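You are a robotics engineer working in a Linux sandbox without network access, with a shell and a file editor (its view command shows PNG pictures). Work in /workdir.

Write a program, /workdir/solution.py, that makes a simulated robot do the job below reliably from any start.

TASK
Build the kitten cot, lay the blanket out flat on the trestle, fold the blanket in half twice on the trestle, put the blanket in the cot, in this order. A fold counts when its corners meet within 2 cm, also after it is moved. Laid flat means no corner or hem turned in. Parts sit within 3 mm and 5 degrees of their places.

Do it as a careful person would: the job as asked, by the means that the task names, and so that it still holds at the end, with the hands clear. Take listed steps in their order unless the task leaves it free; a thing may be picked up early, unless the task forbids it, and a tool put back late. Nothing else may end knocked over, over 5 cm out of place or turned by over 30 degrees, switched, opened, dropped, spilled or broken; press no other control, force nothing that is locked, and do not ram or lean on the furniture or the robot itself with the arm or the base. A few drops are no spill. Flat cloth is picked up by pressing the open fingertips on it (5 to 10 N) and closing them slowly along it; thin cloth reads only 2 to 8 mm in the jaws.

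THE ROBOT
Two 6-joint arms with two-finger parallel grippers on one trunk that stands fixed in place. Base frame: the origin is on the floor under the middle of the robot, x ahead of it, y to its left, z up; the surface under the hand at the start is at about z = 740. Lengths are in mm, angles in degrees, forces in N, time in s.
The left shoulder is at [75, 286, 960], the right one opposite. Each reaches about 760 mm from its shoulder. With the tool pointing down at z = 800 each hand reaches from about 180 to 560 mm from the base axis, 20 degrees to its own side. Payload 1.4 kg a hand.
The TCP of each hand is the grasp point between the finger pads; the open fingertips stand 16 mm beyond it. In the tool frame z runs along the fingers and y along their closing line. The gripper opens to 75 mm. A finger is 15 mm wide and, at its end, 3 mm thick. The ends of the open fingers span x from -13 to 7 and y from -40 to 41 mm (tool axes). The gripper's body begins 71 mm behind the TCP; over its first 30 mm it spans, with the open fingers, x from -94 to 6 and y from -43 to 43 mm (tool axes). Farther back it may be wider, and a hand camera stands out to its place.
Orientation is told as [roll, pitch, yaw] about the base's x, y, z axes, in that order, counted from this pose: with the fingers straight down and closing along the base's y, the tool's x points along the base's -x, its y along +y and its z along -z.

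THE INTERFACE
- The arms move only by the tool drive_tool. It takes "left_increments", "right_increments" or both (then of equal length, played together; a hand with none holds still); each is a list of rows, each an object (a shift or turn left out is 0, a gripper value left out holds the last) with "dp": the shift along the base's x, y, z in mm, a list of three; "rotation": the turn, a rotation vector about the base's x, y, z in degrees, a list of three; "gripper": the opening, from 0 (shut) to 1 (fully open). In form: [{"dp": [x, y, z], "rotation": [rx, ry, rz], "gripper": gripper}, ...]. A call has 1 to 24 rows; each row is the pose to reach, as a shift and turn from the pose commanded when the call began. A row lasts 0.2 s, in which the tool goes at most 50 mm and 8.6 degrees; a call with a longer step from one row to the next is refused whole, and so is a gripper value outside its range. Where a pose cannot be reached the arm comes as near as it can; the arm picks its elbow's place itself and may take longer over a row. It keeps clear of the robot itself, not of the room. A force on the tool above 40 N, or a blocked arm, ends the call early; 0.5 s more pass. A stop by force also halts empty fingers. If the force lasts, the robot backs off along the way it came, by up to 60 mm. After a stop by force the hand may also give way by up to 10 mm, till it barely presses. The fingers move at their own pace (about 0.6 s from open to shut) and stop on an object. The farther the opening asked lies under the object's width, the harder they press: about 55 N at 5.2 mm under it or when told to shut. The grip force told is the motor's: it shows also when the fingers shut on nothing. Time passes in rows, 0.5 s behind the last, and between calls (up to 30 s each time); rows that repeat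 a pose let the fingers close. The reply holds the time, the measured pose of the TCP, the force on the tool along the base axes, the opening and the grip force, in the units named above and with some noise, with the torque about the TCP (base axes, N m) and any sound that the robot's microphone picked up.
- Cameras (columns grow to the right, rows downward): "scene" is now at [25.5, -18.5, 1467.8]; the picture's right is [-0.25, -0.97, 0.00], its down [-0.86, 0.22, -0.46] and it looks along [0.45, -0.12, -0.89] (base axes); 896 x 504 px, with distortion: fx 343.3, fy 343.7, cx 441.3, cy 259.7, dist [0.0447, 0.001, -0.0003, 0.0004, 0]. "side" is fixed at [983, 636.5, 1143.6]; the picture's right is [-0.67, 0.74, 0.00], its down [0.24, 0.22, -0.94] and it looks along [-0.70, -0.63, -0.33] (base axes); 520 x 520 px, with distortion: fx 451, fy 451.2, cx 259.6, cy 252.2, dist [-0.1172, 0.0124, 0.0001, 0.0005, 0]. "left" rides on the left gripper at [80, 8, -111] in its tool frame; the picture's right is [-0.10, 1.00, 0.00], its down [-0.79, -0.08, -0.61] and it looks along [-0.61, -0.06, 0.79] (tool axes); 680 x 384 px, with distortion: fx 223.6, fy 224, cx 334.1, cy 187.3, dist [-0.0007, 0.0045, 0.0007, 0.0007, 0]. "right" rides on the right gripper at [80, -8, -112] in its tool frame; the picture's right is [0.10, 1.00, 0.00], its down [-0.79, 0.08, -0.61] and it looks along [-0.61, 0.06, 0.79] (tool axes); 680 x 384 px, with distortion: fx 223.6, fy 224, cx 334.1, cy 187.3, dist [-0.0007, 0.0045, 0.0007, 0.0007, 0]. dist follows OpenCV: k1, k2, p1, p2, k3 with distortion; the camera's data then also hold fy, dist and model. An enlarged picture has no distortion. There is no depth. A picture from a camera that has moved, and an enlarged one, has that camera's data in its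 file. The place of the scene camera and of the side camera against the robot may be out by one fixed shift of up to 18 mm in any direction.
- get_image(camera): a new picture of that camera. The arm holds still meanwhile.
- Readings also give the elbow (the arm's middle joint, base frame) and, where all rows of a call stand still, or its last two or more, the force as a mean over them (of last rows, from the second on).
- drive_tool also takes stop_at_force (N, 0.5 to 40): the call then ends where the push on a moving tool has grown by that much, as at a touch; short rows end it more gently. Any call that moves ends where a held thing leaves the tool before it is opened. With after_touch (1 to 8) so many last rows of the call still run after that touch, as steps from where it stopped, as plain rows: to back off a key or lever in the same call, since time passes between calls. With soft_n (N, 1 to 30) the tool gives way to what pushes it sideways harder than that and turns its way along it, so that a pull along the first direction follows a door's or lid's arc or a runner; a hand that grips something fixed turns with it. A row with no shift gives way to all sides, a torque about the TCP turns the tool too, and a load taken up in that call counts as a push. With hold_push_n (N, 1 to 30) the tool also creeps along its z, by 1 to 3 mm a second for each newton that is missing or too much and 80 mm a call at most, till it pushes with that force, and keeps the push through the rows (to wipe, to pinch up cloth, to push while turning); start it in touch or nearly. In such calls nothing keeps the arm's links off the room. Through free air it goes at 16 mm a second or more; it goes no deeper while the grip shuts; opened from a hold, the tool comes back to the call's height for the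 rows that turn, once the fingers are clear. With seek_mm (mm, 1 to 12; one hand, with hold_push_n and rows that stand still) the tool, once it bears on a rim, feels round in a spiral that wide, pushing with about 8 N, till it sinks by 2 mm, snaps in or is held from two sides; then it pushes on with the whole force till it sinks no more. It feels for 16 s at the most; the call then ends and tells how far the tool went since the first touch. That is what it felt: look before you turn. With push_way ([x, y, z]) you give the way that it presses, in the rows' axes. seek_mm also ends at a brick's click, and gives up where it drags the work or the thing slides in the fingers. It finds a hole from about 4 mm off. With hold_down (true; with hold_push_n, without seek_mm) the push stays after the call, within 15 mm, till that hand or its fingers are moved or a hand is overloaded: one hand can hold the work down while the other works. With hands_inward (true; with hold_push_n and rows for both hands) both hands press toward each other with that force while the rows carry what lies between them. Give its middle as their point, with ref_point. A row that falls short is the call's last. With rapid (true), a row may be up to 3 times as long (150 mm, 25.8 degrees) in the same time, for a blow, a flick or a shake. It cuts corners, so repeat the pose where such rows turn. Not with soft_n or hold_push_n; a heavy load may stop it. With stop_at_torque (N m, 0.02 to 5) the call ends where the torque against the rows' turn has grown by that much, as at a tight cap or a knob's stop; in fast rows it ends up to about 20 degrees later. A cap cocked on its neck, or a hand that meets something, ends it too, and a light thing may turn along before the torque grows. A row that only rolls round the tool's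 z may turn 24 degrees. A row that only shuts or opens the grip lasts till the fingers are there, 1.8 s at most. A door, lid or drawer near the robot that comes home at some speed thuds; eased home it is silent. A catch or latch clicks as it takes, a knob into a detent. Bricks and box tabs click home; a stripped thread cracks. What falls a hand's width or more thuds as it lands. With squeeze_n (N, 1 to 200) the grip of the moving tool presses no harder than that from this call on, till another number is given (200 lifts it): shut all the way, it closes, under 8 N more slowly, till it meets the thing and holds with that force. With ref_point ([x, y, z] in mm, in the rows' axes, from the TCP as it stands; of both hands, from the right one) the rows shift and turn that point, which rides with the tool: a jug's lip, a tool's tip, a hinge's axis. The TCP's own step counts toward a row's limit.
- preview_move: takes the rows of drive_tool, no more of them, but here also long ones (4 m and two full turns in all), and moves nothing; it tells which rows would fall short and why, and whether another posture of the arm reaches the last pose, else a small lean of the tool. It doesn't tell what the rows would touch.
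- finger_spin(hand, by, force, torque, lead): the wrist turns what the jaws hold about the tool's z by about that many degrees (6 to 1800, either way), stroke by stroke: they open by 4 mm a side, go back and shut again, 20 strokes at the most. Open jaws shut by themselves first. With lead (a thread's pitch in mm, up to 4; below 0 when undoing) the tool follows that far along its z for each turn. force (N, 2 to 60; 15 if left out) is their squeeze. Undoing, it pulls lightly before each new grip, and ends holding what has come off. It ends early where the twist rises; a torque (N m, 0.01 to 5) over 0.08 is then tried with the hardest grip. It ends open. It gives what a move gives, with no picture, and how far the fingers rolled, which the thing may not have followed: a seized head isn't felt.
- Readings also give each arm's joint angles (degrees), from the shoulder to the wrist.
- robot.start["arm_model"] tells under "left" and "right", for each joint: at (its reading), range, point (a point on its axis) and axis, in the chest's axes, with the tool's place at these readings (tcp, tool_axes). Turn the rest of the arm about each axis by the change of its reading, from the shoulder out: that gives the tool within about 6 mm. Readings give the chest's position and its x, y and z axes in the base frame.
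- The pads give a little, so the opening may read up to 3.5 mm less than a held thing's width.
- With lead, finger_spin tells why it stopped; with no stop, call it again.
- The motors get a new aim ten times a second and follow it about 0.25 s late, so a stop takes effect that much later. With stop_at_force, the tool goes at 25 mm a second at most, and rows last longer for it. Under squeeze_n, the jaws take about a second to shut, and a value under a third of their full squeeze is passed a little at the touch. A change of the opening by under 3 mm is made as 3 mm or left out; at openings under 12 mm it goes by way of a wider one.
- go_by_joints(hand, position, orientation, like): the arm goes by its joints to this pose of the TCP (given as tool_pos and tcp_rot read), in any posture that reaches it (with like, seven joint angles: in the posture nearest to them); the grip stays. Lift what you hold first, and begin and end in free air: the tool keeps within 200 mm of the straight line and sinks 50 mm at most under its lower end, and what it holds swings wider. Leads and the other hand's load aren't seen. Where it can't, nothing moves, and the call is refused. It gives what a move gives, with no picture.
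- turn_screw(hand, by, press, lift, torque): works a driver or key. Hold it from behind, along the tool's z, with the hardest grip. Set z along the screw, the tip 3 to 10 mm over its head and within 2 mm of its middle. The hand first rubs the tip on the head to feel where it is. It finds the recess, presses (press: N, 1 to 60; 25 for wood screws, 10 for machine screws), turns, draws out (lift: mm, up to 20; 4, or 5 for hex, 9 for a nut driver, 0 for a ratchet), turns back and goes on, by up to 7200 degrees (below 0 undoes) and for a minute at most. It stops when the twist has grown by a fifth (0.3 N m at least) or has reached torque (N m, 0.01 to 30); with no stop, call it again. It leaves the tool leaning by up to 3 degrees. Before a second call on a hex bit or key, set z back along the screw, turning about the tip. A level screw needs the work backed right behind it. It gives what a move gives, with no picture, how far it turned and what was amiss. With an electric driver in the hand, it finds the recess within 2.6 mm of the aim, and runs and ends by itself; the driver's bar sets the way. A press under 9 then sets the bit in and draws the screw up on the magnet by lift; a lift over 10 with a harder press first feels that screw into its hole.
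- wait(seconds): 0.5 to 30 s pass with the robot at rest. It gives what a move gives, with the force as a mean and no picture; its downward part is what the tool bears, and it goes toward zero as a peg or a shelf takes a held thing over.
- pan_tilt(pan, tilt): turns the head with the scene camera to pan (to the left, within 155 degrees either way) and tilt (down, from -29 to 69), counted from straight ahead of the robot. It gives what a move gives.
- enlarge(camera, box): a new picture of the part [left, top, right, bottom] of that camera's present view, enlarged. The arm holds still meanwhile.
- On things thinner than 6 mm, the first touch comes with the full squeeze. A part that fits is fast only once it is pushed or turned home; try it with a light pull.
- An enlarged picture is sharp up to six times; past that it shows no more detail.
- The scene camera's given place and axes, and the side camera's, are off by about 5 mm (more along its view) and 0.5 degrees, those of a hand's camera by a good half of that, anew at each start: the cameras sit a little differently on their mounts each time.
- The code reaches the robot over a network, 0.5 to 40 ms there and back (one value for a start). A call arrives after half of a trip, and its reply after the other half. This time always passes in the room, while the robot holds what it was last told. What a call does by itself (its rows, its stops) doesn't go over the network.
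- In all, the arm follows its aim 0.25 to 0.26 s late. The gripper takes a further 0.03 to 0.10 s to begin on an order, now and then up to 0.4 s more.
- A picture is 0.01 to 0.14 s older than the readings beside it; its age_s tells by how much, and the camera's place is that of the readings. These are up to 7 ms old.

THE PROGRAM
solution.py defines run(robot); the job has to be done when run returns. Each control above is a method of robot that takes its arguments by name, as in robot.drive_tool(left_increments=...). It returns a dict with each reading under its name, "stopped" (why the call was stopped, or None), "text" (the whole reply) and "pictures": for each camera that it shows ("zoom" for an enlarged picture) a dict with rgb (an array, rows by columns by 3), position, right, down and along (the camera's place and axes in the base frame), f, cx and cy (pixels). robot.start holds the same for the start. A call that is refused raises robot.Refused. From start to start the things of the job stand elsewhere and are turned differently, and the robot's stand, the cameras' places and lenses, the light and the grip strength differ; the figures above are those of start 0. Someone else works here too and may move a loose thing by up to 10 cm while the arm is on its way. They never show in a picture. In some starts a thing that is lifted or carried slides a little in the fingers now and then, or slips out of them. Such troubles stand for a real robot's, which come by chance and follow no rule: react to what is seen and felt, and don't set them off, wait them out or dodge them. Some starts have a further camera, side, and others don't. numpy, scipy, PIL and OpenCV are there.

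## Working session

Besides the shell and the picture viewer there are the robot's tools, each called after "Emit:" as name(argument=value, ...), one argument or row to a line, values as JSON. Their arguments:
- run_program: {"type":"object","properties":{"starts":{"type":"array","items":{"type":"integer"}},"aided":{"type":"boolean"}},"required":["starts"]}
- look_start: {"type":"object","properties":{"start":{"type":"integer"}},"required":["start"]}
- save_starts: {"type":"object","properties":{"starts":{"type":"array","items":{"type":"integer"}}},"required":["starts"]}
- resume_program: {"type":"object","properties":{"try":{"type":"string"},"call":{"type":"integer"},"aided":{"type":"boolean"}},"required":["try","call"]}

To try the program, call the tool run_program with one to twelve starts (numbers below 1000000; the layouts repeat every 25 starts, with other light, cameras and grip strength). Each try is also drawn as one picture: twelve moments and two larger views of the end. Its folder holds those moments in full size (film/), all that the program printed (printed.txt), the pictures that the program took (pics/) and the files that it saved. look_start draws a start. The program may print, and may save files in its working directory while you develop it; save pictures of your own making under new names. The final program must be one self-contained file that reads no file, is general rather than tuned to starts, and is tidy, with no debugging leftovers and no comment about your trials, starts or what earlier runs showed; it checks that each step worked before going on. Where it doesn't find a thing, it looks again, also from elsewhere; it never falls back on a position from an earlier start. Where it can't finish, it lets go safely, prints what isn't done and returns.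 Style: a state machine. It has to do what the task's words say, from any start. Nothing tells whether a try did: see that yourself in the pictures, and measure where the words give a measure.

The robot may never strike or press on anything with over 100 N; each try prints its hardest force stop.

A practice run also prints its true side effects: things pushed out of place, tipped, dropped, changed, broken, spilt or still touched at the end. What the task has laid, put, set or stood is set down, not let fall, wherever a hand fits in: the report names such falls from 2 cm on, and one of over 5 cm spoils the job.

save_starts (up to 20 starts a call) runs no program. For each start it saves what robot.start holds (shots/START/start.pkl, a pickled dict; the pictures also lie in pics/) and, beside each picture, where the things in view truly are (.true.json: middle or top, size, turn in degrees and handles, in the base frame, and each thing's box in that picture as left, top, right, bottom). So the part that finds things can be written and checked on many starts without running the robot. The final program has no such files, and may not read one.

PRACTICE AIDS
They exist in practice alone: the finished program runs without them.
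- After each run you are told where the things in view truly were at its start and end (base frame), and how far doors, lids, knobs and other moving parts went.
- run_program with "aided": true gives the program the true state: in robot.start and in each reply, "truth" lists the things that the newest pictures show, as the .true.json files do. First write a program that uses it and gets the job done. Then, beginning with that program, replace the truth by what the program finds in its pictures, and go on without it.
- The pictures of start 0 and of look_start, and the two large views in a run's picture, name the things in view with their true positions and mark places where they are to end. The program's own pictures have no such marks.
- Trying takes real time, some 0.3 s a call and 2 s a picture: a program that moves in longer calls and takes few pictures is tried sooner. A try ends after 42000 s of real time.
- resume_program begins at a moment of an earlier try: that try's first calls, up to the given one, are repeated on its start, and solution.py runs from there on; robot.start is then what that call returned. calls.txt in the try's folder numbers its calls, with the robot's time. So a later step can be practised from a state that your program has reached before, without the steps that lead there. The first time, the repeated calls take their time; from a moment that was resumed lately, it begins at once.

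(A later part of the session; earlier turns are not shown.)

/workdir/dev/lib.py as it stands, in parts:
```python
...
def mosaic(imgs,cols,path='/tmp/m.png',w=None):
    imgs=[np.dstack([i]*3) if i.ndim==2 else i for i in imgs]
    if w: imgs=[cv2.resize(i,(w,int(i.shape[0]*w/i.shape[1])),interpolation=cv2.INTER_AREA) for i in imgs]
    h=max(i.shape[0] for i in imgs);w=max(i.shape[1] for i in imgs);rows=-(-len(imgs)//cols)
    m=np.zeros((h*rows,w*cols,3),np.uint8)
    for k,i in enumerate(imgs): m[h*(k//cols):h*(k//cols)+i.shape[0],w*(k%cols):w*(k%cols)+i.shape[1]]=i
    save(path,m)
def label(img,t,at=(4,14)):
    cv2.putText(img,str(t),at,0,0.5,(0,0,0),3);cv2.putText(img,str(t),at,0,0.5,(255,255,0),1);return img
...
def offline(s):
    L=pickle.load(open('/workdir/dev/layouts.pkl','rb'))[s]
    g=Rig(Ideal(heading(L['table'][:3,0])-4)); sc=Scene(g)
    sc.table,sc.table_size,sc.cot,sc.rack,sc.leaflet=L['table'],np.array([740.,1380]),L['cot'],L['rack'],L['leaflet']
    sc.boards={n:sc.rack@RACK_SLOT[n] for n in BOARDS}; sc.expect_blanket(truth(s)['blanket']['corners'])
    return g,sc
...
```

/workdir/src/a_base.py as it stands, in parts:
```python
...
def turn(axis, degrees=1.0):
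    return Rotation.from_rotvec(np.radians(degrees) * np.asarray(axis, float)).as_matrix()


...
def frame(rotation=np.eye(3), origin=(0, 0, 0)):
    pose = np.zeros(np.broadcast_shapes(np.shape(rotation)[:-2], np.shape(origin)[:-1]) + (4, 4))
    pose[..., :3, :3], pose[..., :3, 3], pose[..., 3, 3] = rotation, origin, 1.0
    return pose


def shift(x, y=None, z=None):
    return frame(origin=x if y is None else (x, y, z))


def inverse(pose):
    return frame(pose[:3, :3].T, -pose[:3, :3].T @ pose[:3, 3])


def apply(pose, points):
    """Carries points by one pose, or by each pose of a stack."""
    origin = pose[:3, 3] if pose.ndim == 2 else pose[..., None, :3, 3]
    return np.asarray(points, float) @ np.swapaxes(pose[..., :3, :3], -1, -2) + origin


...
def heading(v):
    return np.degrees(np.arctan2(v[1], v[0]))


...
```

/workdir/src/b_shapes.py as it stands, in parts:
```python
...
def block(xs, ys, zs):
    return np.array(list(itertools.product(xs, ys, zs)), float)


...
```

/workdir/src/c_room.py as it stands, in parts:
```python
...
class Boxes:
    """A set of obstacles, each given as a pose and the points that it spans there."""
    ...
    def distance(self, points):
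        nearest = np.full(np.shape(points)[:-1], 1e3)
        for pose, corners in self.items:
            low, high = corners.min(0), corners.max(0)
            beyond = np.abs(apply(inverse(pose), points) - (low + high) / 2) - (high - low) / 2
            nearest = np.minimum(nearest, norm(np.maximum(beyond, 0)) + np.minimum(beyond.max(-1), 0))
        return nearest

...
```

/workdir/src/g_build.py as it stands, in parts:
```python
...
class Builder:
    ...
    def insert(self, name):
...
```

View /tmp/m.png

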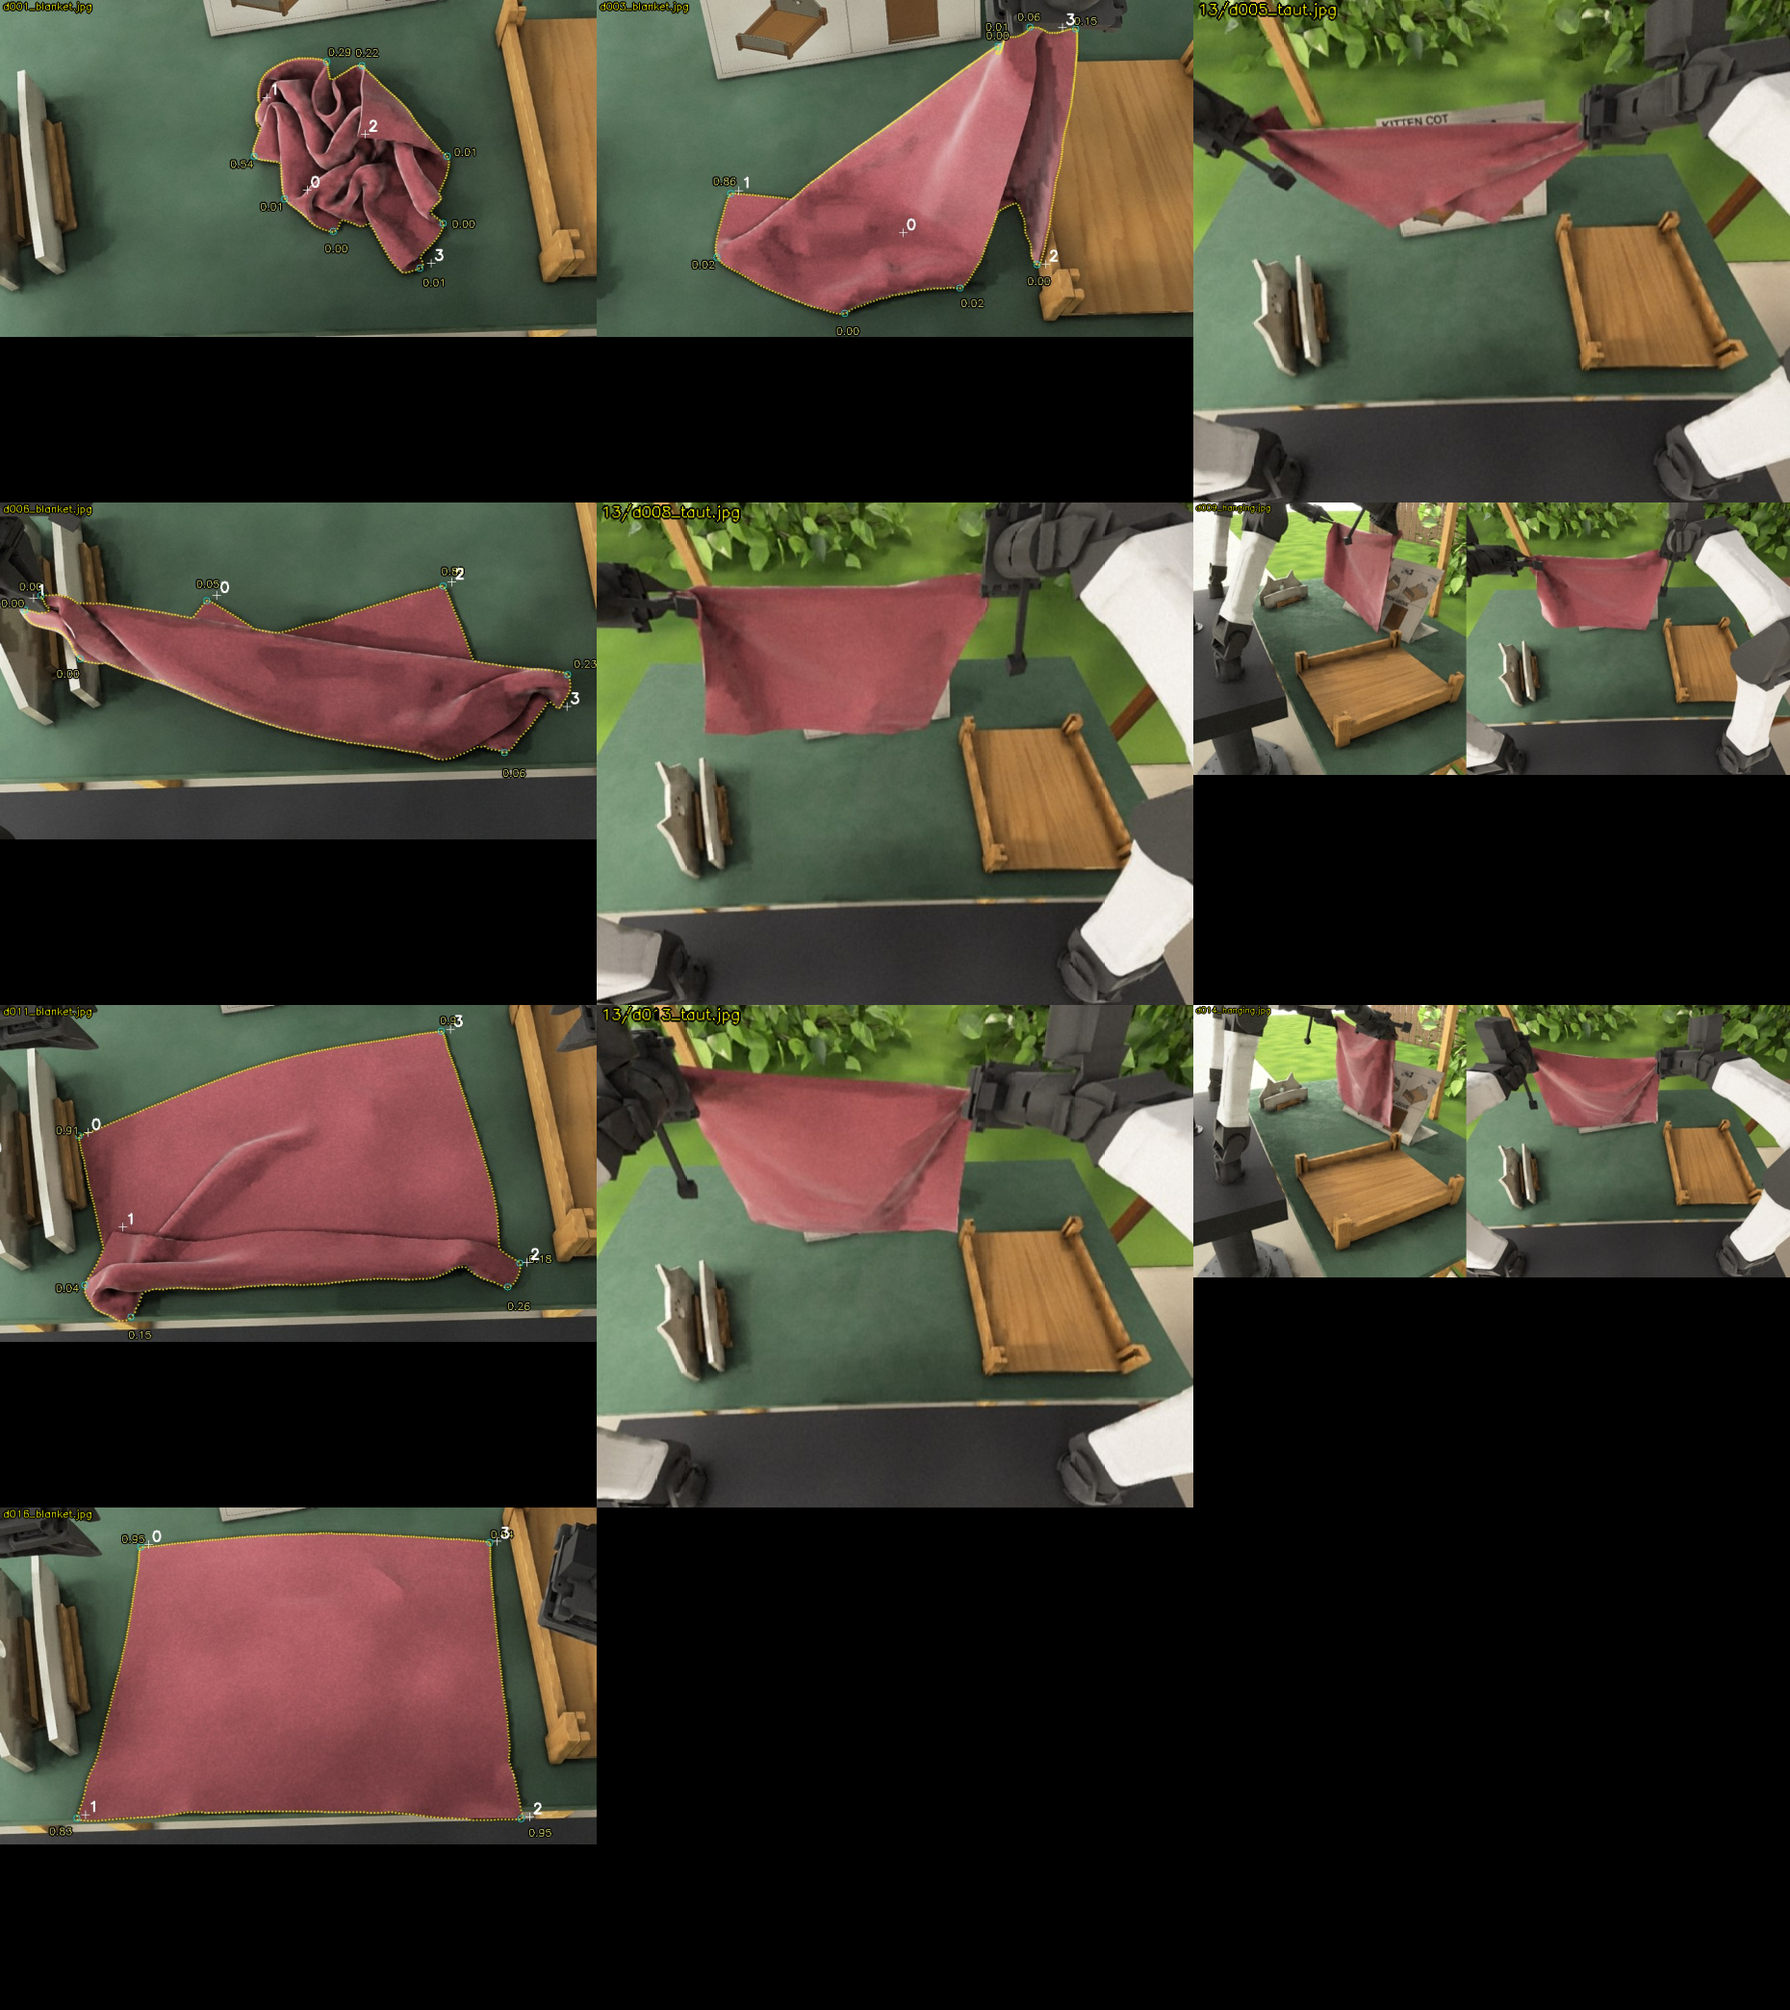

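```bash
cd /workdir && cat > dev/room2.py <<'E'
import sys; sys.path.insert(0,'/workdir/dev')
from lib import *
L_,S_=520,380
rim=np.r_[block((-S_/2,S_/2),np.linspace(-L_/2,L_/2,27),[0]),block(np.linspace(-S_/2,S_/2,20),(-L_/2,L_/2),[0])]
ims=[]
for s in range(25):
    g,sc=offline(s); T=sc.table
    spots=T@np.concatenate([frame(turn(EZ,y),block(np.arange(-200,-40,5),np.arange(-160,260,8),[0])) for y in range(-24,25,3)])
    P=apply(spots,rim)
    edge=np.minimum((sc.table_size/2-np.abs(apply(inverse(T),P)[...,:2])).min(-1),Boxes([(np.eye(4),block((-100,196),(-420,420),(0,1000)))]).distance(P)).min(1)
    D=lambda pose,b: Boxes([(pose,b)]).distance(P+50*EZ).min(1)
    cb=block((-149,149),(-188,188),(-500,500)); rb=block((-80,80),(-47,47),(-500,500)); lb=block((-210,210),(0,300),(-500,500))
    cot0,cot1=D(sc.cot,cb),D(shift(-105*T[:3,1])@sc.cot,cb); r0,r1=D(sc.rack,rb),D(shift(35*T[:3,1])@sc.rack,rb)
    for r,p in ((r0,sc.rack),(r1,sc.rack)):
        inside=(np.abs(np.einsum('nij,ni->nj',spots[:,:3,:3],p[:3,3]-spots[:,:3,3])[:,:2])<(S_/2,L_/2)).all(1); r[inside]=-99
    l0,l1=D(sc.leaflet,lb),D(sc.leaflet@shift(0,35,0),lb)
    sc_=[np.min(v,0) for v in ((edge,cot0,r0,l0),(edge,cot1,r0,l0),(edge,cot1,r1,l0),(edge,cot0,l0),(edge,cot1,l0),(edge,cot1,r0,l1))]
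    lf=inverse(T)@sc.leaflet
    print(s,int(T[0,3]),int(T[1,3]),int(heading(T[:3,0])),[int(v.max()) for v in sc_],'leaflet',lf[:2,3].astype(int),int(heading(lf[:3,1])),'spot',spots[sc_[1].argmax(),:2,3].astype(int),int(heading(spots[sc_[1].argmax(),:3,0])))
    im=np.full((330,480,3),255,np.uint8); px=lambda p:np.c_[240-p[:,1]*.3,300-p[:,0]*.3].astype(np.int32)
    for pose,b,c in ((T,block((-370,370),(-690,690),[0]),(0,150,0)),(np.eye(4),BEAM,(0,0,0)),(sc.cot,cb,(200,120,0)),(sc.rack,rb,(200,120,0)),(sc.leaflet,block((-210,210),(0,200),[0]),(0,0,200)),(spots[sc_[1].argmax()],rim,(255,0,0))):
        cv2.polylines(im,[cv2.convexHull(px(apply(pose,b)))],True,c,1)
    ims.append(label(im,s))
mosaic(ims,5,w=380)
E
python3 dev/room2.py
```

```text
0 530 0 0 [-21, 26, 26, 31, 31, 28] leaflet [132 127] -8 spot [415 -88] 0
1 580 -50 0 [19, 45, 45, 43, 45, 60] leaflet [105  45] 2 spot [ 445 -114] 0
2 630 -100 0 [21, 61, 61, 51, 61, 73] leaflet [141 195] 11 spot [ 525 -140] 3
3 481 410 45 [-27, -17, -17, -27, -17, -6] leaflet [92 22] -7 spot [497 245] 45
4 580 -50 0 [-21, 26, 40, 44, 44, 26] leaflet [129 146] -10 spot [ 435 -138] 0
5 580 50 0 [-27, 20, 36, 45, 45, 20] leaflet [135 212] -9 spot [420 -46] 0
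6 516 375 45 [-30, 2, 2, -30, 2, 11] leaflet [119 -19] 13 spot [523 268] 57
7 580 -150 0 [17, 60, 60, 64, 64, 68] leaflet [144 118] -2 spot [ 465 -190] 0
8 516 375 45 [-12, 20, 20, -12, 20, 28] leaflet [148 217] 0 spot [537 261] 45
9 580 -150 0 [10, 20, 20, 10, 20, 36] leaflet [92 49] 16 spot [ 420 -246] 0
10 530 0 0 [11, 24, 24, 11, 24, 39] leaflet [110 111] 13 spot [410 -88] 0
11 630 -100 0 [10, 51, 51, 50, 51, 64] leaflet [150  21] 10 spot [ 505 -164] 0
12 630 -100 0 [-3, 35, 35, 30, 35, 48] leaflet [ 87 129] 6 spot [ 485 -180] 0
13 580 50 0 [18, 31, 31, 30, 31, 49] leaflet [111 -31] 10 spot [445 -22] 3
14 580 -50 0 [3, 15, 15, 3, 15, 30] leaflet [60 94] 14 spot [ 415 -146] 0
15 630 -100 0 [21, 26, 26, 21, 26, 43] leaflet [86 44] 8 spot [ 490 -180] 3
16 580 50 0 [-13, 36, 45, 45, 45, 36] leaflet [106 -23] 1 spot [440 -30] 0
17 580 50 0 [-5, 21, 21, 18, 21, 40] leaflet [ 54 197] 5 spot [435 -30] 3
18 580 -50 0 [18, 19, 19, 18, 19, 35] leaflet [ 75 -24] 7 spot [ 420 -146] 0
19 580 -250 0 [19, 32, 32, 19, 32, 48] leaflet [106  91] 16 spot [ 435 -330] 0
20 630 -100 0 [6, 35, 35, 39, 39, 52] leaflet [101 130] -5 spot [ 485 -180] 0
21 580 -150 0 [-14, 36, 52, 62, 66, 36] leaflet [147 146] 3 spot [ 440 -230] 0
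22 580 50 0 [-5, 21, 21, 20, 21, 39] leaflet [82  0] 8 spot [425 -38] 0
23 530 -150 0 [-14, -14, -12, -4, -4, 3] leaflet [42 37] -6 spot [ 375 -270] 0
24 530 -100 0 [-16, -4, -4, -16, -4, 12] leaflet [55 70] 12 spot [ 385 -220] 0
```

View /tmp/m.png

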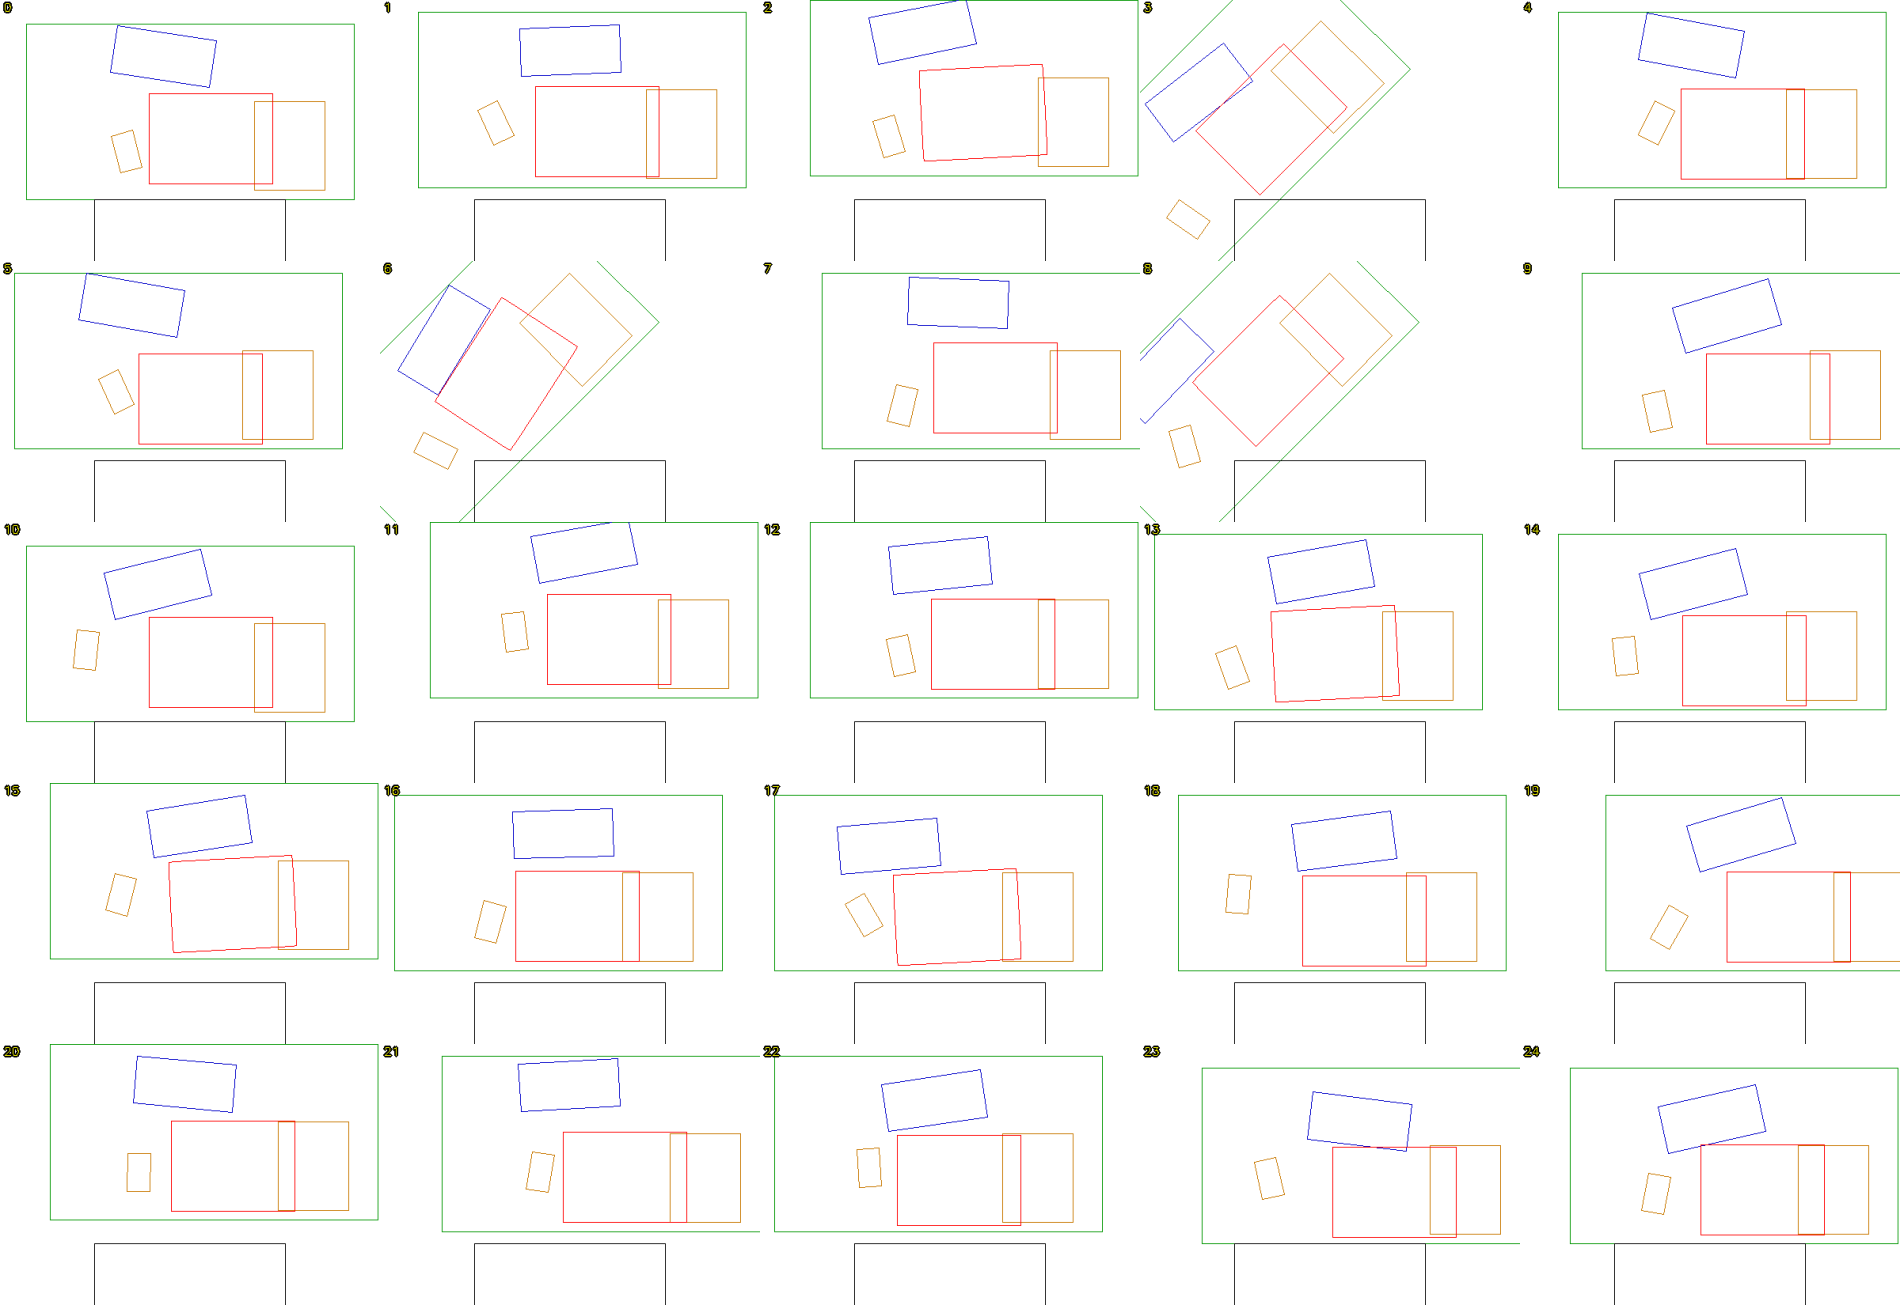

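```bash
cd /workdir && python3 - <<'E'
import sys; sys.path.insert(0,'/workdir/dev')
from lib import *
fs=[]
for s in (1,10,16,18,22): fs+=(sorted(glob.glob(f'/workdir/runs/012_start{s}/d*blanket.jpg'))*3)[:3]
mosaic([label(np.array(Image.open(f)),f[-20:]) for f in fs],3,w=560)
E
```

```text
(no output)
```

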